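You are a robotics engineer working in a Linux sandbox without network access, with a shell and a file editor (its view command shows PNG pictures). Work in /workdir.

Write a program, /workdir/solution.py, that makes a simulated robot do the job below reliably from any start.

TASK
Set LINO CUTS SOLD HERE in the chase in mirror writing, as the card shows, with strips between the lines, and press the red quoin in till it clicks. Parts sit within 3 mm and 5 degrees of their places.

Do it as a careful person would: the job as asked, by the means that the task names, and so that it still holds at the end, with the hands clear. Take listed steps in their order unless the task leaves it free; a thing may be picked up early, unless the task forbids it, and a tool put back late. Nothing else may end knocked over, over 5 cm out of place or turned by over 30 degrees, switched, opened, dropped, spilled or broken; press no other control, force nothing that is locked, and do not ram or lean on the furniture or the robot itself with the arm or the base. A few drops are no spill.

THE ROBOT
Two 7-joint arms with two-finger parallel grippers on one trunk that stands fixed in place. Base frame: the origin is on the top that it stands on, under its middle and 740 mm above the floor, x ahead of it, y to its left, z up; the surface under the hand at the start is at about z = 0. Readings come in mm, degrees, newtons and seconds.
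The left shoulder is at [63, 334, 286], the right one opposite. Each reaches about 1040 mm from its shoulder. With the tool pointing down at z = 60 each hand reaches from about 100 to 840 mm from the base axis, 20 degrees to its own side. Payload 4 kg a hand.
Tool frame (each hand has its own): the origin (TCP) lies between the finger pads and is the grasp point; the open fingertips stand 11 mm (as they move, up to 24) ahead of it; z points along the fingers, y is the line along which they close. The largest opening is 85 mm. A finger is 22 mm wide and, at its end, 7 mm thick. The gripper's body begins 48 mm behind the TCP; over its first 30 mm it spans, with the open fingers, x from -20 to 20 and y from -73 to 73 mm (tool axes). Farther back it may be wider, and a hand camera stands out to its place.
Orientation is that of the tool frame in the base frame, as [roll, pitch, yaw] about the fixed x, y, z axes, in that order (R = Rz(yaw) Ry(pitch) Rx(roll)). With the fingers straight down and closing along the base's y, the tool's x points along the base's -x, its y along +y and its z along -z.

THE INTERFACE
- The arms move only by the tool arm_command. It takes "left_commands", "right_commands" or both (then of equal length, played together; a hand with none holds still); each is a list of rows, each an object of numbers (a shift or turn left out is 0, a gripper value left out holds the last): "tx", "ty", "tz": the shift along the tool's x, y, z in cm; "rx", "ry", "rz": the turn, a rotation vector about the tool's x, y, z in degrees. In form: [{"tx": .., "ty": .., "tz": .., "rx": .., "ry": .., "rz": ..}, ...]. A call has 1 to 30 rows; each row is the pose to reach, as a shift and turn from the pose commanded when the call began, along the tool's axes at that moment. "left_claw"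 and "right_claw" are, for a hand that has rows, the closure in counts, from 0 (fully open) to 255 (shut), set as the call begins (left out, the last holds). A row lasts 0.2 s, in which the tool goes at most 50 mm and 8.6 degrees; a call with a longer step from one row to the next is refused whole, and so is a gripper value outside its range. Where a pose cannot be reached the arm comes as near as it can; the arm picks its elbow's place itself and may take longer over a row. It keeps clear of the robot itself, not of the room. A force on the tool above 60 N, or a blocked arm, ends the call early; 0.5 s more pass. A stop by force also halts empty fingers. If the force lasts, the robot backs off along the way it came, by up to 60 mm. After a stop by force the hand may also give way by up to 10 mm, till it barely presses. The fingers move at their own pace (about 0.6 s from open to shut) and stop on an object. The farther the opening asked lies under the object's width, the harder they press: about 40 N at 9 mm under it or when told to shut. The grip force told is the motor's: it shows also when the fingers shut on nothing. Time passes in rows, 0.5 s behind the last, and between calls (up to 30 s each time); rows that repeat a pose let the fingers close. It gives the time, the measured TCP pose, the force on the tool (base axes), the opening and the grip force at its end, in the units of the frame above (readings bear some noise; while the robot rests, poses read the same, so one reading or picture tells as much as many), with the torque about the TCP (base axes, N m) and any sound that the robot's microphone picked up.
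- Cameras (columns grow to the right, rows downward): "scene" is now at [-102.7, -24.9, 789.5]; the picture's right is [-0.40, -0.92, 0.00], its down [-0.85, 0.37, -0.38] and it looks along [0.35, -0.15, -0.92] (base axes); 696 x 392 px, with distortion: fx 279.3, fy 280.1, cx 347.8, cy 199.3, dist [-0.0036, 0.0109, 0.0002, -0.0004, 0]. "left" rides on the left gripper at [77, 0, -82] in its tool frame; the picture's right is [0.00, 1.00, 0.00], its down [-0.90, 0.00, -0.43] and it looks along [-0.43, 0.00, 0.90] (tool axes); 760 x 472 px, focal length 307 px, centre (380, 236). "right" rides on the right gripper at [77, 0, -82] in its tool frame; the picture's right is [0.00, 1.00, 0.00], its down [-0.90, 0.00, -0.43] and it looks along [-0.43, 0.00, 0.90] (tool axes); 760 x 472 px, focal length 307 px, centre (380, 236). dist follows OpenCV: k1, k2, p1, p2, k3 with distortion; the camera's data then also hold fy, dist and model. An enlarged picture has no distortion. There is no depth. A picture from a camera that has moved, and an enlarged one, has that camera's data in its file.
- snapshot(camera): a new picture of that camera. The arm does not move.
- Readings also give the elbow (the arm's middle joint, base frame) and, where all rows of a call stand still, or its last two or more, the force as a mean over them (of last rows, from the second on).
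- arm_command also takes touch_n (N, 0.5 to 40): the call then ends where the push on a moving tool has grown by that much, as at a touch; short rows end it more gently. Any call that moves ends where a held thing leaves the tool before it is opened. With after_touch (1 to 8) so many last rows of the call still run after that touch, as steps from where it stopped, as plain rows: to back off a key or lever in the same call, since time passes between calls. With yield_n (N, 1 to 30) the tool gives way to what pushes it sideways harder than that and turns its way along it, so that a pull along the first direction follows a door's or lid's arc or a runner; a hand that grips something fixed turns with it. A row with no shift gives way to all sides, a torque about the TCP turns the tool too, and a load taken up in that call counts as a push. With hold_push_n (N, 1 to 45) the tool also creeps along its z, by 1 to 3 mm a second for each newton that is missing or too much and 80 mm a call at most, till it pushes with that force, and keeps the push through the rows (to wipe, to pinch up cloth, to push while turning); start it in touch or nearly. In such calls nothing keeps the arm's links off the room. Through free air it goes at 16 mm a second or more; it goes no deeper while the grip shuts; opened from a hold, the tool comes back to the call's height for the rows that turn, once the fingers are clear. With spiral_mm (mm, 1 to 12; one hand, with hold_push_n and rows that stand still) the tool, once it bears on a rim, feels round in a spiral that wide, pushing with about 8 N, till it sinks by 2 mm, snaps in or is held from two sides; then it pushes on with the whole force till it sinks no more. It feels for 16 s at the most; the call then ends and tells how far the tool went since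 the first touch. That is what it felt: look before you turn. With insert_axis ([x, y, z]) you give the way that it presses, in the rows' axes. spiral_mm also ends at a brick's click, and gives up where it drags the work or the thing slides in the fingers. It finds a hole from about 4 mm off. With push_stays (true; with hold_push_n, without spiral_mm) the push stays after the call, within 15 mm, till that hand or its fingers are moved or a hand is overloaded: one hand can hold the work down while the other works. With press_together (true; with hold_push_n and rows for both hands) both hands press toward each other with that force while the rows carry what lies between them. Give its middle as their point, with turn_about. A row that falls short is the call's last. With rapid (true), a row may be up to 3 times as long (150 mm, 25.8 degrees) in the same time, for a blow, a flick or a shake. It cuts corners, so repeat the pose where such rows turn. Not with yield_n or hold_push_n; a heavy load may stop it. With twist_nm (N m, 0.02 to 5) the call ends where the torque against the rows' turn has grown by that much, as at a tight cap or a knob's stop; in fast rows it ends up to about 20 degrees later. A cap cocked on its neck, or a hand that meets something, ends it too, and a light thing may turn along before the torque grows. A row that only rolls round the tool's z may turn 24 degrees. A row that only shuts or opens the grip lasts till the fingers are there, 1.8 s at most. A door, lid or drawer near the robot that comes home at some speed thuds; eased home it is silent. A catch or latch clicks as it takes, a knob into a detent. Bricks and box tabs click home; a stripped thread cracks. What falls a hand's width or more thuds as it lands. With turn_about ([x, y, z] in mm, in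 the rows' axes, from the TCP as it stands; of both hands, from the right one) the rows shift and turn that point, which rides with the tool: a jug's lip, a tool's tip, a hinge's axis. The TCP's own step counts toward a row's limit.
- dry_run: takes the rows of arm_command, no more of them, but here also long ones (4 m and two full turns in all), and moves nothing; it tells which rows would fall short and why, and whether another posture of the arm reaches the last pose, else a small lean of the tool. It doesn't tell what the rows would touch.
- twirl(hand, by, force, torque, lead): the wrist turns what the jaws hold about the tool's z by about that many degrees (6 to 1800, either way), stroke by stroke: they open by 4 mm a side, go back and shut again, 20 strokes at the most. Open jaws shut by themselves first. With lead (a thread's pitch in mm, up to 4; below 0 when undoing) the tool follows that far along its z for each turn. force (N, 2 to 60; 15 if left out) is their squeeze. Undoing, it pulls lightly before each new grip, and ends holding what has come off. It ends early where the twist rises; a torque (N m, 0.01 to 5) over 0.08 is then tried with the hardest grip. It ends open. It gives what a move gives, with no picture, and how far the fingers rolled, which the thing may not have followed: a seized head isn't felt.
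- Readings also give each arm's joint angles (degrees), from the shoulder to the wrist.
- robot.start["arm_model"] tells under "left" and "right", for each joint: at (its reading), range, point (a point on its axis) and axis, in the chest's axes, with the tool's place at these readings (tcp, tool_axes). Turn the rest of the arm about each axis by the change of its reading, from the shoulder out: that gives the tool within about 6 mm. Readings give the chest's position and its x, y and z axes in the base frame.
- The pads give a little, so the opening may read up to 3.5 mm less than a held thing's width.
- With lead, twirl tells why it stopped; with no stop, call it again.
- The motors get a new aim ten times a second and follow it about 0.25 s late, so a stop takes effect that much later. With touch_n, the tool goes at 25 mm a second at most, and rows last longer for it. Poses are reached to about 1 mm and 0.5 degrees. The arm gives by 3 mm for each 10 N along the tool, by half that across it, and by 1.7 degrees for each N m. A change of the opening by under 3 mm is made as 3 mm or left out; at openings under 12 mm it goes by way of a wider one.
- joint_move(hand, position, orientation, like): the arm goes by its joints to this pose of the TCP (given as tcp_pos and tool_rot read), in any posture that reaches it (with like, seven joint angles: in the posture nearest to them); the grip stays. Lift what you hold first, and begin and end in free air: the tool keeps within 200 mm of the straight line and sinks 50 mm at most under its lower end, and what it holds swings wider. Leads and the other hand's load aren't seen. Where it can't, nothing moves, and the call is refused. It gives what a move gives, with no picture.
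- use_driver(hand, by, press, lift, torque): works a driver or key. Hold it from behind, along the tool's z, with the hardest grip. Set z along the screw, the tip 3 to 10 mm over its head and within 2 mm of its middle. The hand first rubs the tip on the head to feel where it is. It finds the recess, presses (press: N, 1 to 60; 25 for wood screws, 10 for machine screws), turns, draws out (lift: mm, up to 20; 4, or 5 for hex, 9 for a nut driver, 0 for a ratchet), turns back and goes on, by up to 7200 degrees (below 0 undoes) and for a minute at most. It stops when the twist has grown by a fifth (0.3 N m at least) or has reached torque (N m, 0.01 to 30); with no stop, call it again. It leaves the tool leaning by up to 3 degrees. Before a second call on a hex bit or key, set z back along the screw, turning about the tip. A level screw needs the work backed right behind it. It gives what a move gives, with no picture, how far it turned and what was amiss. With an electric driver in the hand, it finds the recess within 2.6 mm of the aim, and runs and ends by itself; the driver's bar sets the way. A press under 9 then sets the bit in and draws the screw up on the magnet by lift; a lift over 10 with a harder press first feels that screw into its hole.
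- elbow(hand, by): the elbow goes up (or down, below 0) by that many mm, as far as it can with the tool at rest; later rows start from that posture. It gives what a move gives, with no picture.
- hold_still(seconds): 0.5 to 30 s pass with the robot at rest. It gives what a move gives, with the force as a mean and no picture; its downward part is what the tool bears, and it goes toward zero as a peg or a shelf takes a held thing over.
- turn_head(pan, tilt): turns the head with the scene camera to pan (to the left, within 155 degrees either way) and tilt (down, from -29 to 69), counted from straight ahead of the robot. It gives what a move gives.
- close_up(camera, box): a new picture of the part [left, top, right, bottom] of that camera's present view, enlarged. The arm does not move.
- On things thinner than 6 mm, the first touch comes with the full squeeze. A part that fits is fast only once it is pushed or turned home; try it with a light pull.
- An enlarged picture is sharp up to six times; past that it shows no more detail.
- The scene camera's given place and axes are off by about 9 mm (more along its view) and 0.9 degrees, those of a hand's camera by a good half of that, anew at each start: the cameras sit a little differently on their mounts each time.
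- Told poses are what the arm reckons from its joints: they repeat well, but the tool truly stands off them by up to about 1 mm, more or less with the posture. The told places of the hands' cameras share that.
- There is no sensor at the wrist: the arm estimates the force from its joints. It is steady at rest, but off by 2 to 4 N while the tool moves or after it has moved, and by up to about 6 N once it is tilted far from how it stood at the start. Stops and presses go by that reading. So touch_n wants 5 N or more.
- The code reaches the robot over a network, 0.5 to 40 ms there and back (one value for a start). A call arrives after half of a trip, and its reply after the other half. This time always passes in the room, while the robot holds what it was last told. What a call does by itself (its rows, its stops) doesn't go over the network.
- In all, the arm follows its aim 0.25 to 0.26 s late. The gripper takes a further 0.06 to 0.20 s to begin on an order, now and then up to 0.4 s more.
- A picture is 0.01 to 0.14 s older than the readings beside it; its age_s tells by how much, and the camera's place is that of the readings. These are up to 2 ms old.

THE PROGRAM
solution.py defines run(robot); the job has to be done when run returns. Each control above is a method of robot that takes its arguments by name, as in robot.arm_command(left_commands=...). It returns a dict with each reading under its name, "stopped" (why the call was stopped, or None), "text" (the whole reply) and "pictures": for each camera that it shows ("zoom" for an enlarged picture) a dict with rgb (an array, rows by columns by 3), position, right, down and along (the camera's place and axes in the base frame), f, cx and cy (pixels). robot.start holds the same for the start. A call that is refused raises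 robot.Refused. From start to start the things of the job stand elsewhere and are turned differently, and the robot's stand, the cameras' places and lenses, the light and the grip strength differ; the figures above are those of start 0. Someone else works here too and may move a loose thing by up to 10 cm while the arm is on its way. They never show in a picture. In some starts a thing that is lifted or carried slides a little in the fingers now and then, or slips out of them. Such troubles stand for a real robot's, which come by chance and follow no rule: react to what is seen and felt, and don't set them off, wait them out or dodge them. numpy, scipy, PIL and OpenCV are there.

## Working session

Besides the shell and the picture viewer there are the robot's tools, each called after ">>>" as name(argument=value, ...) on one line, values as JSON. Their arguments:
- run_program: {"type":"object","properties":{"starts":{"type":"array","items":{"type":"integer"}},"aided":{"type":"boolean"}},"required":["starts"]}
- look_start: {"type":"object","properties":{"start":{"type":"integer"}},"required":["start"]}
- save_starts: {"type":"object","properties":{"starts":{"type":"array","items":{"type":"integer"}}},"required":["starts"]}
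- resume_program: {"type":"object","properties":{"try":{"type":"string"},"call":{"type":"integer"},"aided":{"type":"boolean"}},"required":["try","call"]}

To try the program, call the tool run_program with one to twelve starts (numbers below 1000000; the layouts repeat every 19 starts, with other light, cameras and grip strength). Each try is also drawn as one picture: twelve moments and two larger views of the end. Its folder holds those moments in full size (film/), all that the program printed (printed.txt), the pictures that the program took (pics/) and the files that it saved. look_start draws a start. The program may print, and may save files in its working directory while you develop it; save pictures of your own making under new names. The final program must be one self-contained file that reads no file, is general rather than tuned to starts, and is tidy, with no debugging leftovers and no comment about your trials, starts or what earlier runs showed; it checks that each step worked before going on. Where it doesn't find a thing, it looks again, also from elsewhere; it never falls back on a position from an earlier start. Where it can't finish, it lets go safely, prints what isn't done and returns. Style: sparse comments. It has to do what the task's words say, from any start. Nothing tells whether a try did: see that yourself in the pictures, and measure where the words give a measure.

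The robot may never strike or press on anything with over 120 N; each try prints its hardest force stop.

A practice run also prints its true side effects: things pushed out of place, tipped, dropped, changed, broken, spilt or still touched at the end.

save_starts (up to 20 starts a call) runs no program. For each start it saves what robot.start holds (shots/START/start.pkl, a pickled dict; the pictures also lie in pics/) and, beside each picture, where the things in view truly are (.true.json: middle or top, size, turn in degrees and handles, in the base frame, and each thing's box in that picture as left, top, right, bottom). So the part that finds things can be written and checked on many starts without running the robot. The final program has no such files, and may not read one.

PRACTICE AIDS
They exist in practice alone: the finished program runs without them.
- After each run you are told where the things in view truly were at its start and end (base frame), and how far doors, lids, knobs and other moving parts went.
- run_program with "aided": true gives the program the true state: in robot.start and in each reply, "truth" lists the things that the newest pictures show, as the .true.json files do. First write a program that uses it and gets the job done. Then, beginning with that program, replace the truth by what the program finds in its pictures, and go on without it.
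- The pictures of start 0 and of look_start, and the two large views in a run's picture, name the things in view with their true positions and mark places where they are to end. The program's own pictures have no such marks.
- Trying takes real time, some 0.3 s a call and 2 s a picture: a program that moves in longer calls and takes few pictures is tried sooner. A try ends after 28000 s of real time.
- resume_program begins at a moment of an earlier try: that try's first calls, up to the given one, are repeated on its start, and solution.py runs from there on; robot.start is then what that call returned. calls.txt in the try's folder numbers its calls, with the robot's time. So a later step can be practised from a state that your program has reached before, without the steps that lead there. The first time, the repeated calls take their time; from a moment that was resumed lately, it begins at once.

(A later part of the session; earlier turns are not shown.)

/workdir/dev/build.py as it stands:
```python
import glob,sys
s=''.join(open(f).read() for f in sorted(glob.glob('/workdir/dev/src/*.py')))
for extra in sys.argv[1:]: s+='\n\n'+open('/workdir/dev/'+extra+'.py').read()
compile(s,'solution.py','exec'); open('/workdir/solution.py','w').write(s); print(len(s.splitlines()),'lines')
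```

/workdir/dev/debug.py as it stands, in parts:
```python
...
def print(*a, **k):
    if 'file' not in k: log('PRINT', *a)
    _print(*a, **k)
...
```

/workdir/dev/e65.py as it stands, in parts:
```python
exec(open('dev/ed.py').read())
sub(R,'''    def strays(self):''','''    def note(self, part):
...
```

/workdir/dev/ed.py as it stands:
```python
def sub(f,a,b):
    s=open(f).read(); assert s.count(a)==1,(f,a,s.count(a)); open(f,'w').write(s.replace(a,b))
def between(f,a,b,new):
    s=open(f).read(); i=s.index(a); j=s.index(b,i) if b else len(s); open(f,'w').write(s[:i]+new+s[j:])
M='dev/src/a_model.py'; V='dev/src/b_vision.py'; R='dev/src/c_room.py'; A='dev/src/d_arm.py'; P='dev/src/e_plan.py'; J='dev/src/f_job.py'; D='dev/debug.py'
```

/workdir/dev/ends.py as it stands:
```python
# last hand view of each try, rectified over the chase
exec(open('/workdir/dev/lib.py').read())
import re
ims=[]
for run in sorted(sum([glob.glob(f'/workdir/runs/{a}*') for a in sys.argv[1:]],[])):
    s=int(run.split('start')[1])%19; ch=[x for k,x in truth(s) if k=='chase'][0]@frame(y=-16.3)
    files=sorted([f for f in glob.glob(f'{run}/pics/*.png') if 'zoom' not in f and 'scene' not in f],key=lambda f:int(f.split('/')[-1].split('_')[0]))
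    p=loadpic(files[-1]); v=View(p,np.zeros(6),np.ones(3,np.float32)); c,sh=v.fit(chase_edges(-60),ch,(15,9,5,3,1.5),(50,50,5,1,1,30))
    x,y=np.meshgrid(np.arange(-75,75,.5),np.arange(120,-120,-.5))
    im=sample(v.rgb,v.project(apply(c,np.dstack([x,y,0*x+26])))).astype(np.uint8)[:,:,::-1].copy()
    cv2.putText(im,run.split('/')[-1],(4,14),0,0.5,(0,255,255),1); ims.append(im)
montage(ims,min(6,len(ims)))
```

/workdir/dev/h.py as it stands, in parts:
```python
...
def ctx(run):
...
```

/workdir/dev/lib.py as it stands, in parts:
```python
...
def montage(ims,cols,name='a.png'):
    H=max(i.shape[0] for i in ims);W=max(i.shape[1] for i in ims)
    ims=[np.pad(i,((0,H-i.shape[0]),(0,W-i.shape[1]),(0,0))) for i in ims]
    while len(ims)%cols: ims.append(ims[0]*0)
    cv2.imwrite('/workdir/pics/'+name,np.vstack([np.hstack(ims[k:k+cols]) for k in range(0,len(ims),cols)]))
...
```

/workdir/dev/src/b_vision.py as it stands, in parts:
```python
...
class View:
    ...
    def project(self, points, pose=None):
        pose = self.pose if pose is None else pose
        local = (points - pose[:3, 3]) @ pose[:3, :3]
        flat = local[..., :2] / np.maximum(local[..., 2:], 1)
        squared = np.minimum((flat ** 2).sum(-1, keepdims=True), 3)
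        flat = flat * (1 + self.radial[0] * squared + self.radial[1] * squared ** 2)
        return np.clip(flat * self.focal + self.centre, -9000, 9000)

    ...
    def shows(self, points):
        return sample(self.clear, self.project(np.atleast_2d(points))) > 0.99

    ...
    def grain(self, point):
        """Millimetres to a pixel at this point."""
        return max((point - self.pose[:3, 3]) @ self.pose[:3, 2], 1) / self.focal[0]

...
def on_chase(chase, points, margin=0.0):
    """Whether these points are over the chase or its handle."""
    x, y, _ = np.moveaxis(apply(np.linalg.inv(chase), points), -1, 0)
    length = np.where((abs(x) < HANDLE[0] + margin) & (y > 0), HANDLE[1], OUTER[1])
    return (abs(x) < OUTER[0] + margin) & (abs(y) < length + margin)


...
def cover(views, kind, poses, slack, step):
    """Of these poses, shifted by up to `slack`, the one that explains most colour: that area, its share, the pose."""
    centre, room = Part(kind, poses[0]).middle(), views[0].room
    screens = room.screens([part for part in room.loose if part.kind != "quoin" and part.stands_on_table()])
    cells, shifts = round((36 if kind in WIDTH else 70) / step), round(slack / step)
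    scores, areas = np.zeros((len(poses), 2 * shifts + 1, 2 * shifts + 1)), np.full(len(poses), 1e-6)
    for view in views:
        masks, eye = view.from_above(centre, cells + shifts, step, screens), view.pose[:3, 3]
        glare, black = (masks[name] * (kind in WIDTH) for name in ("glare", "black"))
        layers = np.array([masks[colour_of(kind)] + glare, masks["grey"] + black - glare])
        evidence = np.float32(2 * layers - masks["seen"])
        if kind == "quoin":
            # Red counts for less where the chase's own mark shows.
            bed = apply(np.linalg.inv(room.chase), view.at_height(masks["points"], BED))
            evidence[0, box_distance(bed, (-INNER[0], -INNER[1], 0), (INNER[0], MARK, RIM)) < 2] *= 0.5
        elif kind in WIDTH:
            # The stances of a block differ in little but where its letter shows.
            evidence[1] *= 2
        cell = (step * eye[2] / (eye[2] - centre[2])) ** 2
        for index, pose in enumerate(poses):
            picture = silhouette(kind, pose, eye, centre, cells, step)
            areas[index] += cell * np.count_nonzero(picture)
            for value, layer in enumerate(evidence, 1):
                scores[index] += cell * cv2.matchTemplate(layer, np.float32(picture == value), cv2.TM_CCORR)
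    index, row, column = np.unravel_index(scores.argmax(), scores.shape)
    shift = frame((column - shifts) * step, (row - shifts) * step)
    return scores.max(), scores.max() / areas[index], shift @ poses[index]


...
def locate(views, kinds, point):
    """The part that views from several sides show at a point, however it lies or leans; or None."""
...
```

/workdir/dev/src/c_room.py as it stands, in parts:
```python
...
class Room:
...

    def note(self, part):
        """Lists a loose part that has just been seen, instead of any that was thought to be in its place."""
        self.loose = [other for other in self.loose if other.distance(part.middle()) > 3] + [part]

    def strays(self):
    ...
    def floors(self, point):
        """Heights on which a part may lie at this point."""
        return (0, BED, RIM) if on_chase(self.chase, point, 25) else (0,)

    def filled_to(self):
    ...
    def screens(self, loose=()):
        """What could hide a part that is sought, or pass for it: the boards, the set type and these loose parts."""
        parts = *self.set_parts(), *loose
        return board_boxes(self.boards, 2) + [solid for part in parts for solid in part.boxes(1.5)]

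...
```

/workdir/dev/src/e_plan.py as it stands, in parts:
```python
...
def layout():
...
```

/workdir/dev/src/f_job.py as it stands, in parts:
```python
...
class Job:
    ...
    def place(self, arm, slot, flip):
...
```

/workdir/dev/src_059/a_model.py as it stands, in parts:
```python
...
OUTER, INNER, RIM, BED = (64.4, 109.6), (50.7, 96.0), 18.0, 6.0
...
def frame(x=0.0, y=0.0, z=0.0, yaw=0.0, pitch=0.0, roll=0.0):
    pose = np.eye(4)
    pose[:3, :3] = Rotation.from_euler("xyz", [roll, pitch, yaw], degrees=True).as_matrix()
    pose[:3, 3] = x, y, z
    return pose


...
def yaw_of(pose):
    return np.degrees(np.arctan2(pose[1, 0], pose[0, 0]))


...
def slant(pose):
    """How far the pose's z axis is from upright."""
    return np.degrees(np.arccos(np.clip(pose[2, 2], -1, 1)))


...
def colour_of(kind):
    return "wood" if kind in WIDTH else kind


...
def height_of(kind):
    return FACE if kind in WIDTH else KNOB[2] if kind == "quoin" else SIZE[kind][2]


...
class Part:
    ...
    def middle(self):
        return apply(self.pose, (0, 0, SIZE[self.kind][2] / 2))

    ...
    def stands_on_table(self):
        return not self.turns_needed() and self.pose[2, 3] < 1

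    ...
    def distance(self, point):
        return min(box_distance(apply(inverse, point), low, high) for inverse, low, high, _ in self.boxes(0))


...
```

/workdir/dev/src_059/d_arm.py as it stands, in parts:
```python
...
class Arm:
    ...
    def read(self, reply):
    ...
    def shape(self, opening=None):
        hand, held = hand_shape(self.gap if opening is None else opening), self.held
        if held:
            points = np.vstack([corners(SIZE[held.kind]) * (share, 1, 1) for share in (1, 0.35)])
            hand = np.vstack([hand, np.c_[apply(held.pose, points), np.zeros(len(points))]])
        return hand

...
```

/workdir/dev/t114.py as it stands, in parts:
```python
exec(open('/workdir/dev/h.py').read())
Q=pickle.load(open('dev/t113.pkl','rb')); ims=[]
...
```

```bash
cd /workdir && cat > dev/t116.py <<'E'
exec(open('/workdir/dev/h.py').read())
c=ctx('060_start0'); ims=[]
ks=[k for k in c['M'] if 446<k<=493]; print([(k,c['M'][k].split('_')[-1][:-4]) for k in ks])
for k in ks:
    v=c['view'](k)[0]; p=np.array([310,62,15.])
    if not v.shows(p)[0] or v.grain(p)>1.5: continue
    s=min(3,v.grain(p)/0.4); im=np.clip(v.rgb[:,:,::-1],0,255).astype(np.uint8); im=cv2.resize(im,None,fx=s,fy=s,interpolation=cv2.INTER_CUBIC)
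    u,w=(v.project(p)*s).astype(int); u=np.clip(u,150,im.shape[1]-150); w=np.clip(w,150,im.shape[0]-150); im=im[w-150:w+150,u-150:u+150].copy(); cv2.putText(im,str(k),(5,20),0,0.7,(0,0,255),2); ims.append(im)
montage(ims[:8],4)
E
python3 dev/t116.py
```

```text
[(452, 'scene'), (453, 'scene'), (454, 'zoom'), (459, 'left'), (460, 'left'), (461, 'zoom'), (462, 'zoom'), (469, 'scene'), (470, 'zoom'), (471, 'zoom'), (472, 'scene'), (476, 'left'), (477, 'zoom'), (479, 'left'), (481, 'left'), (482, 'zoom'), (484, 'left'), (486, 'left'), (490, 'left'), (493, 'left')]
```

View /workdir/pics/a.png

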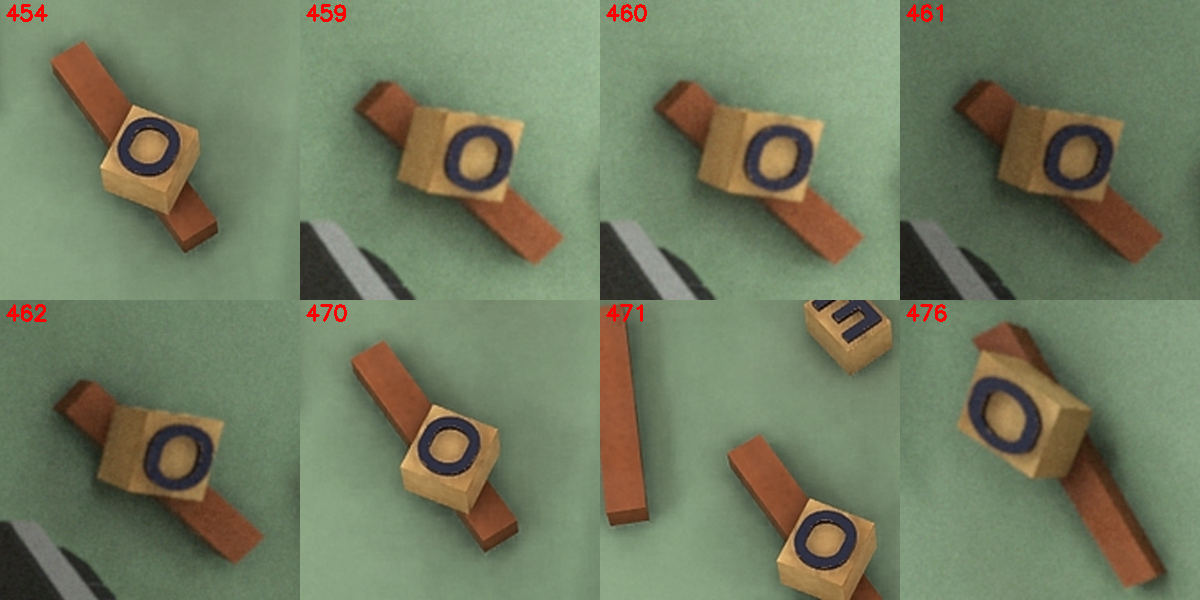

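```bash
cd /workdir && cat > dev/e66.py <<'E'
exec(open('dev/ed.py').read())
sub(V,'''    screens = room.screens([part for part in room.loose if part.kind != "quoin" and part.stands_on_table()])
''','''    screens = room.screens([part for part in room.alike(kind) if kind != "quoin" and part.stands_on_table()])
''')
sub(R,'''    def note(self, part):
        """Lists a loose part that has just been seen, instead of any that was thought to be in its place."""
        self.loose = [other for other in self.loose if other.distance(part.middle()) > 3] + [part]
''','''    def alike(self, kind):
        return [part for part in self.loose if colour_of(part.kind) == colour_of(kind)]

    def note(self, part):
        """Lists a loose part that has just been seen, instead of any like it that was thought to be in its place."""
        stale = [other for other in self.alike(part.kind) if other.distance(part.middle()) < 3]
        self.loose = [other for other in self.loose if other not in stale] + [part]
''')
sub(R,'''        return (0, BED, RIM) if on_chase(self.chase, point, 25) else (0,)
''','''        strips = {height_of(part.kind) for part in self.alike("strip") if part.distance(point) < 20}
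        return (0, BED, RIM) if on_chase(self.chase, point, 25) else (0, *strips)
''')
E
python3 dev/e66.py && awk 'length>120' dev/src/*.py; cat > dev/t117.py <<'E'
exec(open('/workdir/dev/h.py').read())
c=ctx('060_start0'); room=c['room']; room.done=layout()[:3]
def show(p): return None if p is None else (p.kind,p.middle().round(1),round(slant(p.pose)),round(yaw_of(p.pose)))
room.loose=[Part('strip',frame(322,69,0,35))]
t=time.time(); print(show(locate([c['view'](k)[0] for k in (484,486,490,493)],['O'],np.array([304.5,69,10]))),time.time()-t)
E
python3 dev/t117.py
for r in 1 4 5 7 11; do echo "== $r"; grep "PRINT\|search \|drag\|DROP" runs/060_start$r/log.txt | grep -v injected | cut -c1-90; done
```

```text
('O', array([307.2,  59.6,  24.5]), 3, 66) 11.27169132232666
== 1
[51 93s] search ['L', 'I', 'N', 'O', 'strip', 'C', 'U', 'T', 'S', 'D', 'H', 'E', 'R', 'quo
[74 131s] DROP L at E [ 364.8 -207.7   -0.   -27.8] 20
[115 197s] DROP I at D [ 437.7 -209.1   -0.   -31.9] 19
[129 218s] search ['I']
[326 594s] DROP N at strip [354.2 432.3  -0.  105.4] 26
[409 723s] DROP O at E [ 361.9 -208.5    0.   -27.8] 23
[445 780s] PRINT Not done: (test over). Not in place: strip, C, U, T, S, strip, S, O, L, D
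== 4
[49 80s] search ['L', 'I', 'N', 'O', 'strip', 'C', 'U', 'T', 'S', 'D', 'H', 'E', 'R', 'quo
[97 130s] DROP L at O [ 411.5 -446.6   -0.    98.4] 20
[136 203s] DROP I at U [ 283.7  -81.8   -0.  -117.2] 26
[184 285s] DROP N at S [270.2 121.9  -0.   13.6] 22
[274 412s] DROP O at O [ 410.3 -448.4    0.    98.1] 22
[310 470s] PRINT Not done: (test over). Not in place: strip, C, U, T, S, strip, S, O, L, D
== 5
[47 86s] search ['L', 'I', 'N', 'O', 'strip', 'C', 'U', 'T', 'S', 'D', 'H', 'E', 'R', 'quo
[123 225s] DROP L at S [241.8  72.8   0.   90.5] 22
[204 388s] DROP I at H [ 311.4 -429.2   -0.     1.2] 24
[340 605s] DROP N at U [ 248.9 -176.9    0.    83.3] 19
[475 811s] DROP O at T [ 222.5 -703.4    0.  -143.7] 22
[503 855s] PRINT Not done: (test over). Not in place: strip, C, U, T, S, strip, S, O, L, D
== 7
[52 92s] search ['L', 'I', 'N', 'O', 'strip', 'C', 'U', 'T', 'S', 'D', 'H', 'E', 'R', 'quo
[72 126s] DROP L at E [367.3 -79.1  -0.  147.4] 20
[103 177s] search ['L']
[117 200s] DROP I at S [224.3 344.5   0.  168.3] 22
[266 430s] DROP N at strip [434.5 180.4  -0.   81. ] 25
[354 556s] DROP O at H [346.6 312.7   0.   21.7] 17
[434 673s] PRINT Not done: (test over). Not in place: strip, C, U, T, S, strip, S, O, L, D
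== 11
[48 81s] search ['L', 'I', 'N', 'O', 'strip', 'C', 'U', 'T', 'S', 'D', 'H', 'E', 'R', 'quo
[68 114s] DROP L at strip [277.5 214.2  -0.    1.8] 20
[102 164s] DROP I at O [ 352.1 -297.1   -0.    44.5] 19
[232 365s] DROP N at E [312.2 306.6   0.   87.1] 23
[382 589s] DROP O at C [261.8  92.7   0.  -98.6] 18
[413 645s] search ['O']
[507 763s] PRINT Not done: (test over). Not in place: strip, C, U, T, S, strip, S, O, L, D
```

```bash
cd /workdir && python3 dev/build.py debug && rm -rf dev/src_061 && cp -r dev/src dev/src_061
```

```text
2219 lines
```

>>> run_program(starts=[500,501,502,503,504,505,506,507,508,509,510,511])

```text
start 500: the program ran to its end; ended at 994 s after 537 calls; force stops 0; side effects: none; picture: runs/061_start500/film.png
truly, at the start (base frame, mm): type chase middle [326.0, 126.0, 9.0], turned -80.0 degrees; letter l block middle [199.0, -295.0, 12.0], turned 135.0 degrees; letter i block middle [146.0, -92.0, 12.0], turned -107.0 degrees; letter n block middle [381.0, 481.0, 12.0], turned 161.0 degrees; letter o block middle [297.0, -207.0, 12.0], turned 112.0 degrees; spacing strip middle [392.0, 270.0, 6.0], turned -150.0 degrees; letter c block middle [277.0, 374.0, 12.0], turned -151.0 degrees; letter u block middle [424.0, 365.0, 12.0], turned 12.0 degrees; letter t block middle [134.0, -15.0, 12.0], turned -172.0 degrees; letter s block middle [496.0, 450.0, 12.0], turned 18.0 degrees; spacing strip middle [373.0, 379.0, 6.0], turned -81.0 degrees; letter s block middle [197.0, 299.0, 12.0], turned -95.0 degrees; letter o block middle [372.0, -298.0, 12.0], turned 4.0 degrees; letter l block middle [429.0, -142.0, 12.0], turned -169.0 degrees; letter d block middle [269.0, -136.0, 12.0], turned -37.0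 degrees; spacing strip middle [284.0, -44.0, 6.0], turned -17.0 degrees
truly, at the end (base frame, mm): type chase middle [327.0, 126.0, 9.0], turned -80.0 degrees; letter l block middle [297.0, 133.0, 18.0], turned -80.0 degrees; letter i block middle [393.0, 118.0, 18.0], turned -80.0 degrees; letter n block middle [389.0, 142.0, 18.0], turned -80.0 degrees; letter o block middle [384.0, 172.0, 18.0], turned -80.0 degrees; spacing strip middle [322.0, 125.0, 12.0], turned 100.0 degrees; letter c block middle [351.0, 91.0, 18.0], turned -80.0 degrees; letter u block middle [347.0, 117.0, 18.0], turned -80.0 degrees; letter t block middle [342.0, 144.0, 18.0], turned -80.0 degrees; letter s block middle [338.0, 167.0, 18.0], turned -80.0 degrees; spacing strip middle [277.0, 117.0, 12.0], turned 100.0 degrees; letter s block middle [306.0, 82.0, 18.0], turned 100.0 degrees; letter o block middle [302.0, 107.0, 18.0], turned -80.0 degrees; letter l block middle [396.0, 99.0, 18.0], turned -80.0 degrees; letter d block middle [293.0, 158.0, 18.0], turned -80.0 degrees; spacing strip middle [367.0, 132.0, 12.0], turned 100.0 degrees
Done: the lines are set and the quoin has clicked in.
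calls 537, 952 s

start 501: the program ran to its end; ended at 1226 s after 680 calls; force stops 0; side effects: none; picture: runs/061_start501/film.png
truly, at the start (base frame, mm): type chase middle [253.0, 98.0, 9.0], turned -78.0 degrees; letter l block middle [238.0, -163.0, 12.0], turned -136.0 degrees; letter i block middle [424.0, -273.0, 12.0], turned 108.0 degrees; letter n block middle [324.0, 426.0, 12.0], turned 88.0 degrees; letter o block middle [180.0, -72.0, 12.0], turned -166.0 degrees; spacing strip middle [433.0, 179.0, 6.0], turned -99.0 degrees; letter c block middle [459.0, 272.0, 12.0], turned -162.0 degrees; letter u block middle [169.0, 296.0, 12.0], turned -116.0 degrees; letter t block middle [380.0, -166.0, 12.0], turned 132.0 degrees; letter s block middle [285.0, 247.0, 12.0], turned -130.0 degrees; spacing strip middle [382.0, 413.0, 6.0], turned -71.0 degrees; letter s block middle [225.0, 342.0, 12.0], turned -12.0 degrees; letter o block middle [53.0, -167.0, 12.0], turned 123.0 degrees; letter l block middle [351.0, 260.0, 12.0], turned -104.0 degrees; letter d block middle [116.0, -101.0, 12.0], turned -128.0 degrees; spacing strip middle [428.0, 0.0, 6.0], turned -92.0 degrees
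truly, at the end (base frame, mm): type chase middle [253.0, 98.0, 9.0], turned -78.0 degrees; letter l block middle [324.0, 74.0, 18.0], turned -78.0 degrees; letter i block middle [320.0, 94.0, 18.0], turned -78.0 degrees; letter n block middle [315.0, 117.0, 18.0], turned -78.0 degrees; letter o block middle [308.0, 147.0, 18.0], turned 102.0 degrees; spacing strip middle [293.0, 107.0, 12.0], turned 102.0 degrees; letter c block middle [279.0, 65.0, 18.0], turned -78.0 degrees; letter u block middle [273.0, 91.0, 18.0], turned -78.0 degrees; letter t block middle [268.0, 117.0, 18.0], turned -78.0 degrees; letter s block middle [263.0, 140.0, 18.0], turned -78.0 degrees; spacing strip middle [248.0, 97.0, 12.0], turned 102.0 degrees; letter s block middle [234.0, 54.0, 18.0], turned -78.0 degrees; letter o block middle [229.0, 79.0, 18.0], turned -78.0 degrees; letter l block middle [223.0, 104.0, 18.0], turned -78.0 degrees; letter d block middle [218.0, 129.0, 18.0], turned -78.0 degrees; spacing strip middle [203.0, 87.0, 12.0], turned 102.0 degrees
Trying again: the L slipped out of the fingers.
Trying again: the chase is not where it was.
Done: the lines are set and the quoin has clicked in.
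calls 680, 1153 s

start 502: the program ran to its end; ended at 1583 s after 854 calls; force stops 0; side effects: none; picture: runs/061_start502/film.png
truly, at the start (base frame, mm): type chase middle [300.0, -138.0, 9.0], turned -88.0 degrees; letter i block middle [545.0, -381.0, 12.0], turned 59.0 degrees; letter n block middle [159.0, 141.0, 12.0], turned 72.0 degrees; letter o block middle [499.0, -328.0, 12.0], turned -75.0 degrees; spacing strip middle [414.0, 2.0, 6.0], turned -94.0 degrees; letter c block middle [140.0, 41.0, 12.0], turned 157.0 degrees; letter u block middle [357.0, -13.0, 12.0], turned 77.0 degrees; letter t block middle [189.0, -435.0, 12.0], turned 53.0 degrees; letter s block middle [334.0, 277.0, 12.0], turned -144.0 degrees; spacing strip middle [409.0, 138.0, 6.0], turned -80.0 degrees; letter s block middle [200.0, -254.0, 12.0], turned 92.0 degrees; letter o block middle [75.0, -232.0, 12.0], turned 12.0 degrees; letter l block middle [443.0, -297.0, 12.0], turned 92.0 degrees; letter d block middle [368.0, -371.0, 12.0], turned 24.0 degrees; spacing strip middle [261.0, -358.0, 6.0], turned -76.0 degrees; letter h block middle [313.0, -252.0, 12.0], turned 137.0 degrees
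truly, at the end (base frame, mm): type chase middle [300.0, -138.0, 9.0], turned -88.0 degrees; letter l block middle [272.0, -127.0, 18.0], turned -88.0 degrees; letter i block middle [365.0, -154.0, 18.0], turned -88.0 degrees; letter n block middle [364.0, -130.0, 18.0], turned -88.0 degrees; letter o block middle [273.0, -153.0, 18.0], turned -88.0 degrees; spacing strip middle [342.0, -137.0, 12.0], turned 92.0 degrees; letter c block middle [320.0, -175.0, 18.0], turned -88.0 degrees; letter u block middle [319.0, -149.0, 18.0], turned -88.0 degrees; letter t block middle [318.0, -122.0, 18.0], turned -88.0 degrees; letter s block middle [318.0, -99.0, 18.0], turned -88.0 degrees; spacing strip middle [296.0, -138.0, 12.0], turned 92.0 degrees; letter s block middle [274.0, -178.0, 18.0], turned -88.0 degrees; letter o block middle [364.0, -100.0, 18.0], turned -88.0 degrees; letter l block middle [366.0, -174.0, 18.0], turned -88.0 degrees; letter d block middle [272.0, -102.0, 18.0], turned -88.0 degrees; spacing strip middle [250.0, -140.0, 12.0], turned -88.0 degrees
Trying again: the O slipped out of the fingers.
Done: the lines are set and the quoin has clicked in.
calls 854, 1479 s

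start 503: the program ran to its end; ended at 1129 s after 662 calls; force stops 0; side effects: none; picture: runs/061_start503/film.png
truly, at the start (base frame, mm): type chase middle [496.0, 29.0, 9.0], turned 10.0 degrees; letter l block middle [569.0, -186.0, 12.0], turned 107.0 degrees; letter i block middle [715.0, 83.0, 12.0], turned -42.0 degrees; letter n block middle [326.0, -132.0, 12.0], turned -122.0 degrees; letter o block middle [917.0, 71.0, 12.0], turned -129.0 degrees; spacing strip middle [340.0, 65.0, 6.0], turned -7.0 degrees; letter c block middle [279.0, 228.0, 12.0], turned -105.0 degrees; letter u block middle [290.0, 134.0, 12.0], turned 136.0 degrees; letter t block middle [808.0, -107.0, 12.0], turned -39.0 degrees; letter s block middle [123.0, 48.0, 12.0], turned -132.0 degrees; spacing strip middle [162.0, 93.0, 6.0], turned 1.0 degrees; letter s block middle [298.0, -39.0, 12.0], turned 113.0 degrees; letter o block middle [660.0, 60.0, 12.0], turned -180.0 degrees; letter l block middle [640.0, -161.0, 12.0], turned 149.0 degrees; letter d block middle [728.0, -88.0, 12.0], turned 61.0 degrees; spacing strip middle [681.0, -11.0, 6.0], turned 34.0 degrees
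truly, at the end (base frame, mm): type chase middle [496.0, 29.0, 9.0], turned 10.0 degrees; letter l block middle [523.0, 99.0, 18.0], turned 10.0 degrees; letter i block middle [503.0, 95.0, 18.0], turned -170.0 degrees; letter n block middle [480.0, 91.0, 18.0], turned -170.0 degrees; letter o block middle [515.0, 4.0, 18.0], turned -170.0 degrees; spacing strip middle [489.0, 69.0, 12.0], turned -170.0 degrees; letter c block middle [530.0, 53.0, 18.0], turned 10.0 degrees; letter u block middle [504.0, 49.0, 18.0], turned 10.0 degrees; letter t block middle [478.0, 44.0, 18.0], turned 10.0 degrees; letter s block middle [540.0, 8.0, 18.0], turned -170.0 degrees; spacing strip middle [497.0, 24.0, 12.0], turned 10.0 degrees; letter s block middle [455.0, 40.0, 18.0], turned -170.0 degrees; letter o block middle [450.0, 86.0, 18.0], turned -170.0 degrees; letter l block middle [490.0, -1.0, 18.0], turned 10.0 degrees; letter d block middle [465.0, -5.0, 18.0], turned 10.0 degrees; spacing strip middle [505.0, -21.0, 12.0], turned 10.0 degrees
Trying again: the quoin slipped out of the fingers.
Done: the lines are set and the quoin has clicked in.
calls 662, 1088 s

start 504: the program ran to its end; ended at 1893 s after 973 calls; force stops 0; side effects: none; picture: runs/061_start504/film.png
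truly, at the start (base frame, mm): type chase middle [325.0, 84.0, 9.0], turned -95.0 degrees; letter l block middle [395.0, -47.0, 12.0], turned 71.0 degrees; letter i block middle [417.0, -222.0, 12.0], turned 170.0 degrees; letter n block middle [594.0, 377.0, 12.0], turned -164.0 degrees; letter o block middle [88.0, -153.0, 12.0], turned -172.0 degrees; spacing strip middle [325.0, 223.0, 6.0], turned -44.0 degrees; letter c block middle [293.0, 440.0, 12.0], turned -94.0 degrees; letter u block middle [289.0, 345.0, 12.0], turned 116.0 degrees; letter t block middle [145.0, -213.0, 12.0], turned 97.0 degrees; letter s block middle [202.0, 366.0, 12.0], turned -1.0 degrees; spacing strip middle [421.0, 362.0, 6.0], turned -107.0 degrees; letter s block middle [374.0, 547.0, 12.0], turned 75.0 degrees; letter o block middle [296.0, -52.0, 12.0], turned 35.0 degrees; letter l block middle [101.0, 140.0, 12.0], turned 120.0 degrees; letter d block middle [365.0, -296.0, 12.0], turned 21.0 degrees; spacing strip middle [342.0, -107.0, 6.0], turned -178.0 degrees
truly, at the end (base frame, mm): type chase middle [325.0, 84.0, 9.0], turned -95.0 degrees; letter l block middle [386.0, 41.0, 18.0], turned -95.0 degrees; letter i block middle [388.0, 61.0, 18.0], turned -95.0 degrees; letter n block middle [390.0, 85.0, 18.0], turned 85.0 degrees; letter o block middle [296.0, 72.0, 18.0], turned -95.0 degrees; spacing strip middle [320.0, 84.0, 12.0], turned 85.0 degrees; letter c block middle [340.0, 45.0, 18.0], turned -95.0 degrees; letter u block middle [342.0, 71.0, 18.0], turned -95.0 degrees; letter t block middle [344.0, 98.0, 18.0], turned -95.0 degrees; letter s block middle [294.0, 47.0, 18.0], turned -95.0 degrees; spacing strip middle [274.0, 88.0, 12.0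], turned 85.0 degrees; letter s block middle [347.0, 122.0, 18.0], turned 85.0 degrees; letter o block middle [392.0, 115.0, 18.0], turned -95.0 degrees; letter l block middle [298.0, 98.0, 18.0], turned -95.0 degrees; letter d block middle [300.0, 123.0, 18.0], turned -95.0 degrees; spacing strip middle [366.0, 81.0, 12.0], turned 85.0 degrees
Trying again: the T slipped out of the fingers.
Trying again: the E slipped out of the fingers.
Trying again: the E slipped out of the fingers.
Trying again: the quoin slipped out of the fingers.
Done: the lines are set and the quoin has clicked in.
calls 973, 1675 s

start 505: the program ran to its end; ended at 1034 s after 572 calls; force stops 0; side effects: none; picture: runs/061_start505/film.png
truly, at the start (base frame, mm): type chase middle [316.0, -100.0, 9.0], turned -90.0 degrees; letter l block middle [155.0, 5.0, 12.0], turned -91.0 degrees; letter i block middle [305.0, -450.0, 12.0], turned 156.0 degrees; letter n block middle [445.0, 11.0, 12.0], turned 97.0 degrees; letter o block middle [353.0, -299.0, 12.0], turned 44.0 degrees; spacing strip middle [359.0, 52.0, 6.0], turned -55.0 degrees; letter c block middle [262.0, 93.0, 12.0], turned -98.0 degrees; letter u block middle [383.0, 146.0, 12.0], turned 178.0 degrees; letter t block middle [162.0, -271.0, 12.0], turned -123.0 degrees; letter s block middle [463.0, 165.0, 12.0], turned -89.0 degrees; spacing strip middle [276.0, 210.0, 6.0], turned -178.0 degrees; letter s block middle [139.0, 259.0, 12.0], turned -93.0 degrees; letter o block middle [212.0, -472.0, 12.0], turned -69.0 degrees; letter l block middle [434.0, -201.0, 12.0], turned -39.0 degrees; letter d block middle [201.0, -219.0, 12.0], turned -84.0 degrees; spacing strip middle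 [289.0, -250.0, 6.0], turned -92.0 degrees
truly, at the end (base frame, mm): type chase middle [316.0, -100.0, 9.0], turned -90.0 degrees; letter l block middle [289.0, -89.0, 18.0], turned -90.0 degrees; letter i block middle [381.0, -119.0, 18.0], turned -90.0 degrees; letter n block middle [381.0, -95.0, 18.0], turned -90.0 degrees; letter o block middle [381.0, -65.0, 18.0], turned -90.0 degrees; spacing strip middle [358.0, -101.0, 12.0], turned 90.0 degrees; letter c block middle [335.0, -138.0, 18.0], turned -90.0 degrees; letter u block middle [335.0, -111.0, 18.0], turned -90.0 degrees; letter t block middle [335.0, -85.0, 18.0], turned -90.0 degrees; letter s block middle [335.0, -61.0, 18.0], turned 90.0 degrees; spacing strip middle [266.0, -100.0, 12.0], turned -90.0 degrees; letter s block middle [289.0, -140.0, 18.0], turned -90.0 degrees; letter o block middle [289.0, -115.0, 18.0], turned 90.0 degrees; letter l block middle [381.0, -139.0, 18.0], turned -90.0 degrees; letter d block middle [289.0, -64.0, 18.0], turned -90.0 degrees; spacing strip middle [312.0, -101.0, 12.0], turned -90.0 degrees
Done: the lines are set and the quoin has clicked in.
calls 572, 1026 s

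start 506: the program ran to its end; ended at 999 s after 595 calls; force stops 0; side effects: none; picture: runs/061_start506/film.png
truly, at the start (base frame, mm): type chase middle [501.0, 19.0, 9.0], turned 0.0 degrees; letter l block middle [891.0, 101.0, 12.0], turned 2.0 degrees; letter i block middle [668.0, 120.0, 12.0], turned 86.0 degrees; letter n block middle [432.0, -225.0, 12.0], turned 87.0 degrees; letter o block middle [871.0, -107.0, 12.0], turned -73.0 degrees; spacing strip middle [349.0, 42.0, 6.0], turned -173.0 degrees; letter c block middle [182.0, -88.0, 12.0], turned -91.0 degrees; letter u block middle [245.0, 56.0, 12.0], turned 94.0 degrees; letter t block middle [730.0, -84.0, 12.0], turned 14.0 degrees; letter s block middle [455.0, -146.0, 12.0], turned -13.0 degrees; spacing strip middle [215.0, -25.0, 6.0], turned -33.0 degrees; letter s block middle [190.0, 56.0, 12.0], turned 135.0 degrees; letter o block middle [614.0, -127.0, 12.0], turned -174.0 degrees; letter l block middle [292.0, -16.0, 12.0], turned 164.0 degrees; letter d block middle [600.0, -43.0, 12.0], turned -100.0 degrees; spacing strip middle [664.0, 50.0, 6.0], turned 12.0 degrees
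truly, at the end (base frame, mm): type chase middle [501.0, 19.0, 9.0], turned 0.0 degrees; letter l block middle [489.0, -9.0, 18.0], turned 0.0 degrees; letter i block middle [519.0, 83.0, 18.0], turned 0.0 degrees; letter n block middle [495.0, 83.0, 18.0], turned 0.0 degrees; letter o block middle [515.0, -9.0, 18.0], turned -180.0 degrees; spacing strip middle [501.0, 60.0, 12.0], turned -180.0 degrees; letter c block middle [539.0, 37.0, 18.0], turned 0.0 degrees; letter u block middle [512.0, 37.0, 18.0], turned 0.0 degrees; letter t block middle [486.0, 37.0, 18.0], turned 0.0 degrees; letter s block middle [462.0, 37.0, 18.0], turned -180.0 degrees; spacing strip middle [501.0, 14.0, 12.0], turned -180.0 degrees; letter s block middle [540.0, -9.0, 18.0], turned -180.0 degrees; letter o block middle [465.0, 83.0, 18.0], turned -180.0 degrees; letter l block middle [539.0, 83.0, 18.0], turned 0.0 degrees; letter d block middle [464.0, -9.0, 18.0], turned 0.0 degrees; spacing strip middle [501.0, -32.0, 12.0], turned 0.0 degrees
Done: the lines are set and the quoin has clicked in.
calls 595, 970 s

start 507: the program ran to its end; ended at 909 s after 570 calls; force stops 0; side effects: none; picture: runs/061_start507/film.png
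truly, at the start (base frame, mm): type chase middle [444.0, -205.0, 9.0], turned -42.0 degrees; letter l block middle [217.0, -173.0, 12.0], turned -28.0 degrees; letter i block middle [600.0, -241.0, 12.0], turned 96.0 degrees; letter n block middle [205.0, -44.0, 12.0], turned -153.0 degrees; letter o block middle [401.0, -525.0, 12.0], turned -80.0 degrees; spacing strip middle [291.0, -46.0, 6.0], turned -41.0 degrees; letter c block middle [198.0, -355.0, 12.0], turned 169.0 degrees; letter u block middle [293.0, 38.0, 12.0], turned -3.0 degrees; letter t block middle [466.0, -333.0, 12.0], turned -63.0 degrees; letter s block middle [362.0, -107.0, 12.0], turned 15.0 degrees; spacing strip middle [261.0, 109.0, 6.0], turned -169.0 degrees; letter s block middle [276.0, -353.0, 12.0], turned -32.0 degrees; letter o block middle [684.0, -566.0, 12.0], turned -132.0 degrees; letter l block middle [595.0, -592.0, 12.0], turned -78.0 degrees; letter d block middle [513.0, -517.0, 12.0], turned 50.0 degrees; spacing strip middle [583.0, -300.0, 6.0], turned -43.0 degrees
truly, at the end (base frame, mm): type chase middle [444.0, -205.0, 9.0], turned -42.0 degrees; letter l block middle [417.0, -218.0, 18.0], turned -42.0 degrees; letter i block middle [500.0, -169.0, 18.0], turned -42.0 degrees; letter n block middle [482.0, -153.0, 18.0], turned 138.0 degrees; letter o block middle [460.0, -133.0, 18.0], turned 138.0 degrees; spacing strip middle [410.0, -243.0, 12.0], turned -42.0 degrees; letter c block middle [485.0, -216.0, 18.0], turned -42.0 degrees; letter u block middle [465.0, -199.0, 18.0], turned -42.0 degrees; letter t block middle [445.0, -181.0, 18.0], turned -42.0 degrees; letter s block middle [427.0, -165.0, 18.0], turned 138.0 degrees; spacing strip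 middle [472.0, -174.0, 12.0], turned 138.0 degrees; letter s block middle [455.0, -252.0, 18.0], turned -42.0 degrees; letter o block middle [436.0, -235.0, 18.0], turned 138.0 degrees; letter l block middle [515.0, -182.0, 18.0], turned -42.0 degrees; letter d block middle [398.0, -201.0, 18.0], turned -42.0 degrees; spacing strip middle [441.0, -209.0, 12.0], turned 138.0 degrees
Done: the lines are set and the quoin has clicked in.
calls 570, 942 s

start 508: the program ran to its end; ended at 1143 s after 587 calls; force stops 0; side effects: none; picture: runs/061_start508/film.png
truly, at the start (base frame, mm): type chase middle [266.0, 150.0, 9.0], turned -90.0 degrees; letter l block middle [180.0, -117.0, 12.0], turned 114.0 degrees; letter i block middle [235.0, -120.0, 12.0], turned 131.0 degrees; letter n block middle [317.0, 390.0, 12.0], turned 147.0 degrees; letter o block middle [256.0, -242.0, 12.0], turned 110.0 degrees; spacing strip middle [324.0, 280.0, 6.0], turned -124.0 degrees; letter c block middle [200.0, -8.0, 12.0], turned 73.0 degrees; letter u block middle [281.0, 551.0, 12.0], turned 129.0 degrees; letter t block middle [398.0, -146.0, 12.0], turned 96.0 degrees; letter s block middle [419.0, 318.0, 12.0], turned 125.0 degrees; spacing strip middle [322.0, 467.0, 6.0], turned 145.0 degrees; letter s block middle [239.0, 262.0, 12.0], turned 155.0 degrees; letter o block middle [228.0, 40.0, 12.0], turned -82.0 degrees; letter l block middle [114.0, -24.0, 12.0], turned -99.0 degrees; letter d block middle [154.0, -181.0, 12.0], turned 83.0 degrees; spacing strip middle [278.0, -36.0, 6.0], turned -98.0 degrees
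truly, at the end (base frame, mm): type chase middle [266.0, 150.0, 9.0], turned -90.0 degrees; letter l block middle [331.0, 111.0, 18.0], turned -90.0 degrees; letter i block middle [331.0, 131.0, 18.0], turned -90.0 degrees; letter n block middle [331.0, 155.0, 18.0], turned -90.0 degrees; letter o block middle [239.0, 135.0, 18.0], turned -90.0 degrees; spacing strip middle [308.0, 149.0, 12.0], turned -90.0 degrees; letter c block middle [285.0, 112.0, 18.0], turned -90.0 degrees; letter u block middle [285.0, 138.0, 18.0], turned -90.0 degrees; letter t block middle [285.0, 165.0, 18.0], turned -90.0 degrees; letter s block middle [239.0, 110.0, 18.0], turned -90.0 degrees; spacing strip middle [216.0, 150.0, 12.0], turned -90.0 degrees; letter s block middle [285.0, 189.0, 18.0], turned -90.0 degrees; letter o block middle [331.0, 185.0, 18.0], turned -90.0 degrees; letter l block middle [239.0, 161.0, 18.0], turned -90.0 degrees; letter d block middle [239.0, 187.0, 18.0], turned -90.0 degrees; spacing strip middle [262.0, 150.0, 12.0], turned 90.0 degrees
Done: the lines are set and the quoin has clicked in.
calls 587, 1097 s

start 509: the program ran to its end; ended at 1327 s after 691 calls; force stops 0; side effects: none; picture: runs/061_start509/film.png
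truly, at the start (base frame, mm): type chase middle [340.0, -153.0, 9.0], turned -90.0 degrees; letter i block middle [226.0, -257.0, 12.0], turned -148.0 degrees; letter n block middle [266.0, 2.0, 12.0], turned 138.0 degrees; letter o block middle [248.0, -376.0, 12.0], turned -44.0 degrees; spacing strip middle [361.0, 31.0, 6.0], turned -102.0 degrees; letter c block middle [119.0, -127.0, 12.0], turned 79.0 degrees; letter u block middle [223.0, 61.0, 12.0], turned -102.0 degrees; letter t block middle [444.0, -273.0, 12.0], turned -120.0 degrees; letter s block middle [174.0, 134.0, 12.0], turned 152.0 degrees; spacing strip middle [382.0, 175.0, 6.0], turned 60.0 degrees; letter s block middle [205.0, 257.0, 12.0], turned -124.0 degrees; letter o block middle [331.0, -567.0, 12.0], turned 122.0 degrees; letter l block middle [457.0, -52.0, 12.0], turned -48.0 degrees; letter d block middle [345.0, -263.0, 12.0], turned 19.0 degrees; spacing strip middle [393.0, -289.0, 6.0], turned -93.0 degrees; letter h block middle [442.0, 36.0, 12.0], turned 80.0 degrees
truly, at the end (base frame, mm): type chase middle [340.0, -154.0, 9.0], turned -90.0 degrees; letter l block middle [313.0, -142.0, 18.0], turned -90.0 degrees; letter i block middle [405.0, -172.0, 18.0], turned 90.0 degrees; letter n block middle [405.0, -148.0, 18.0], turned 90.0 degrees; letter o block middle [313.0, -168.0, 18.0], turned 90.0 degrees; spacing strip middle [382.0, -154.0, 12.0], turned 90.0 degrees; letter c block middle [359.0, -192.0, 18.0], turned -90.0 degrees; letter u block middle [359.0, -165.0, 18.0], turned -90.0 degrees; letter t block middle [359.0, -138.0, 18.0], turned -90.0 degrees; letter s block middle [313.0, -193.0, 18.0], turned -90.0 degrees; spacing strip middle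 [336.0, -154.0, 12.0], turned -90.0 degrees; letter s block middle [358.0, -115.0, 18.0], turned 90.0 degrees; letter o block middle [404.0, -118.0, 18.0], turned -90.0 degrees; letter l block middle [405.0, -192.0, 18.0], turned -90.0 degrees; letter d block middle [312.0, -117.0, 18.0], turned -90.0 degrees; spacing strip middle [290.0, -154.0, 12.0], turned 90.0 degrees
Trying again: the R met something on its way in.
Done: the lines are set and the quoin has clicked in.
calls 691, 1291 s

start 510: the program ran to its end; ended at 1023 s after 569 calls; force stops 0; side effects: none; picture: runs/061_start510/film.png
truly, at the start (base frame, mm): type chase middle [321.0, 138.0, 9.0], turned -97.0 degrees; letter l block middle [190.0, -42.0, 12.0], turned 82.0 degrees; letter i block middle [230.0, -139.0, 12.0], turned 22.0 degrees; letter n block middle [288.0, 293.0, 12.0], turned 9.0 degrees; letter o block middle [315.0, -339.0, 12.0], turned 2.0 degrees; spacing strip middle [360.0, 318.0, 6.0], turned -100.0 degrees; letter c block middle [307.0, 464.0, 12.0], turned -170.0 degrees; letter u block middle [459.0, 261.0, 12.0], turned -40.0 degrees; letter t block middle [188.0, -193.0, 12.0], turned -129.0 degrees; spacing strip middle [437.0, 434.0, 6.0], turned 55.0 degrees; letter s block middle [321.0, 403.0, 12.0], turned -71.0 degrees; letter o block middle [117.0, -139.0, 12.0], turned -111.0 degrees; letter l block middle [285.0, -31.0, 12.0], turned -18.0 degrees; letter d block middle [370.0, -292.0, 12.0], turned -179.0 degrees; spacing strip middle [432.0, -38.0, 6.0], turned 177.0 degrees; letter h block middle [234.0, 363.0, 12.0], turned -91.0 degrees
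truly, at the end (base frame, mm): type chase middle [321.0, 138.0, 9.0], turned -97.0 degrees; letter l block middle [295.0, 153.0, 18.0], turned -97.0 degrees; letter i block middle [383.0, 112.0, 18.0], turned -97.0 degrees; letter n block middle [385.0, 136.0, 18.0], turned -97.0 degrees; letter o block middle [389.0, 166.0, 18.0], turned 83.0 degrees; spacing strip middle [270.0, 144.0, 12.0], turned -97.0 degrees; letter c block middle [335.0, 98.0, 18.0], turned -97.0 degrees; letter u block middle [338.0, 125.0, 18.0], turned -97.0 degrees; letter t block middle [341.0, 151.0, 18.0], turned -97.0 degrees; letter s block middle [289.0, 102.0, 18.0], turned -97.0 degrees; spacing strip middle [316.0, 138.0, 12.0], turned -97.0 degrees; letter s block middle [343.0, 175.0, 18.0], turned 83.0 degrees; letter o block middle [292.0, 127.0, 18.0], turned 83.0 degrees; letter l block middle [380.0, 92.0, 18.0], turned -97.0 degrees; letter d block middle [298.0, 178.0, 18.0], turned -97.0 degrees; spacing strip middle [362.0, 133.0, 12.0], turned -97.0 degrees
Done: the lines are set and the quoin has clicked in.
calls 569, 969 s

start 511: the program ran to its end; ended at 1072 s after 612 calls; force stops 0; side effects: none; picture: runs/061_start511/film.png
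truly, at the start (base frame, mm): type chase middle [500.0, 16.0, 9.0], turned 0.0 degrees; letter l block middle [734.0, 116.0, 12.0], turned 24.0 degrees; letter i block middle [816.0, -103.0, 12.0], turned 167.0 degrees; letter n block middle [237.0, 188.0, 12.0], turned -61.0 degrees; letter o block middle [628.0, -135.0, 12.0], turned -157.0 degrees; spacing strip middle [363.0, 97.0, 6.0], turned 10.0 degrees; letter c block middle [322.0, -243.0, 12.0], turned 109.0 degrees; letter u block middle [156.0, -78.0, 12.0], turned -80.0 degrees; letter t block middle [933.0, -63.0, 12.0], turned 95.0 degrees; letter s block middle [252.0, 111.0, 12.0], turned 151.0 degrees; spacing strip middle [246.0, -26.0, 6.0], turned -69.0 degrees; letter s block middle [507.0, -204.0, 12.0], turned 21.0 degrees; letter o block middle [681.0, -36.0, 12.0], turned -80.0 degrees; letter l block middle [344.0, -160.0, 12.0], turned 47.0 degrees; letter d block middle [747.0, -63.0, 12.0], turned -102.0 degrees; spacing strip middle [630.0, 59.0, 6.0], turned -31.0 degrees
truly, at the end (base frame, mm): type chase middle [500.0, 16.0, 9.0], turned 0.0 degrees; letter l block middle [489.0, -11.0, 18.0], turned 0.0 degrees; letter i block middle [519.0, 81.0, 18.0], turned 0.0 degrees; letter n block middle [495.0, 81.0, 18.0], turned -180.0 degrees; letter o block middle [465.0, 81.0, 18.0], turned -180.0 degrees; spacing strip middle [500.0, 58.0, 12.0], turned 0.0 degrees; letter c block middle [538.0, 35.0, 18.0], turned 0.0 degrees; letter u block middle [512.0, 35.0, 18.0], turned 0.0 degrees; letter t block middle [485.0, 35.0, 18.0], turned 0.0 degrees; letter s block middle [461.0, 35.0, 18.0], turned 0.0 degrees; spacing strip middle [501.0, 12.0, 12.0], turned -180.0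 degrees; letter s block middle [540.0, -11.0, 18.0], turned 0.0 degrees; letter o block middle [515.0, -11.0, 18.0], turned -180.0 degrees; letter l block middle [539.0, 81.0, 18.0], turned 0.0 degrees; letter d block middle [464.0, -11.0, 18.0], turned 0.0 degrees; spacing strip middle [501.0, -34.0, 12.0], turned -180.0 degrees
Trying again: the S slipped out of the fingers.
Trying again: the L slipped out of the fingers.
Done: the lines are set and the quoin has clicked in.
calls 612, 1031 s
```

```bash
cd /workdir && python3 dev/ends.py 061; for r in 501 509; do echo == $r; grep -B7 -A3 "not where it was\|met something" runs/061_start$r/log.txt | cut -c1-200; done
```

```text
== 501
[573 963s]     r 5  [223.0, 225.3, 78.3] [179.9, -0.3, 149.6] F [0.1, 1.3, -0.3] gap 30.0 q [75 49  3 75 -3 56 78] 
[574 966s]     r 11  [169.5, 124.7, 78.6] [179.8, -0.2, 102.6] F [0.4, 0.3, 1.3] gap 30.0 q [ 86  38  15 101 -13  43  38] 
[576 968s]   HELD later E [-0.04 -0.28  0.06 -0.02 -0.12  0.15] [0.65, 0.65, 0.26, 0.22, 0.27, 0.13, 0.11, 0.1]
[577 969s]     r 3  [170.0, 125.2, 66.1] [179.8, -0.2, 102.6] F [0.1, 0.0, 1.2] gap 30.0 q [ 86  39  14 101 -13  41  38] 
[578 980s]     r 20 {'touch_n': 12} [172.5, 122.1, 42.6] [180.0, 0.3, 102.6] F [-3.3, 1.1, 2.3] gap 30.0 q [ 84  41  13 102 -14  38  39] 
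[579 983s]     r 3 {'right_claw': 142} [173.1, 122.4, 42.8] [-179.9, 0.3, 102.5] F [-2.1, -0.2, 1.1] gap 37.4 q [ 84  42  13 102 -14  38  39] 
[580 985s]     r 3  [173.3, 122.2, 65.3] [180.0, 0.2, 102.5] F [0.4, 0.9, -0.5] gap 37.4 q [ 85  39  13 101 -13  42  38] 
[581 986s] PRINT Trying again: the chase is not where it was.
[581 986s] take_stock 
[581 986s] empty_hand 
[582 986s]     r 3  [173.1, 122.2, 78.3] [180.0, 0.2, 102.6] F [1.0, 2.3, 0.1] gap 37.8 q [ 85  38  14 101 -12  43  37] 
== 509
[515 947s]   HELD first R [-0.32  0.83  0.   -0.   -0.    1.2 ] [0.89]
[516 949s]     l 5  [256.0, -315.8, 79.1] [-179.9, -0.1, -67.1] F [1.1, -1.5, -1.7] gap 29.9 q [ 68  64 -14  44  14  74 -12] 
[517 953s]     l 20  [263.1, -137.7, 77.8] [180.0, -0.1, -90.5] F [-0.1, 0.4, -0.2] gap 29.9 q [ 53  44 -21  91  19  49   8] 
[518 954s]     elbow [ 58  42 -13  91  12  48  14] [262.9, -137.6, 78.1] 
[520 955s]   HELD later R [-0.2  -0.07  0.02 -0.03 -0.08  0.01] [0.93, 0.92, 0.7, 0.27, 0.26, 0.09, 0.09, 0.09]
[521 957s]     l 3  [264.3, -137.5, 65.9] [179.9, 0.0, -90.5] F [0.7, 0.0, 0.8] gap 29.9 q [ 58  44 -13  91  12  46  14] 
[522 960s]     l 17 {'touch_n': 12} [264.7, -137.6, 61.6] [179.9, -0.1, -90.5] F [0.9, -0.5, 0.8] gap 29.9 q [ 58  44 -13  91  12  46  14] {'stopped': "stopped in row 6 (left hand): the force on the t
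[522 960s] PRINT Trying again: the R met something on its way in.
[522 960s] take_stock 
[522 960s] empty_hand 
[523 962s]     l 3  [264.6, -138.1, 79.2] [180.0, -0.1, -90.5] F [1.1, -0.8, -2.5] gap 29.9 q [ 58  42 -13  91  12  48  14] 
```

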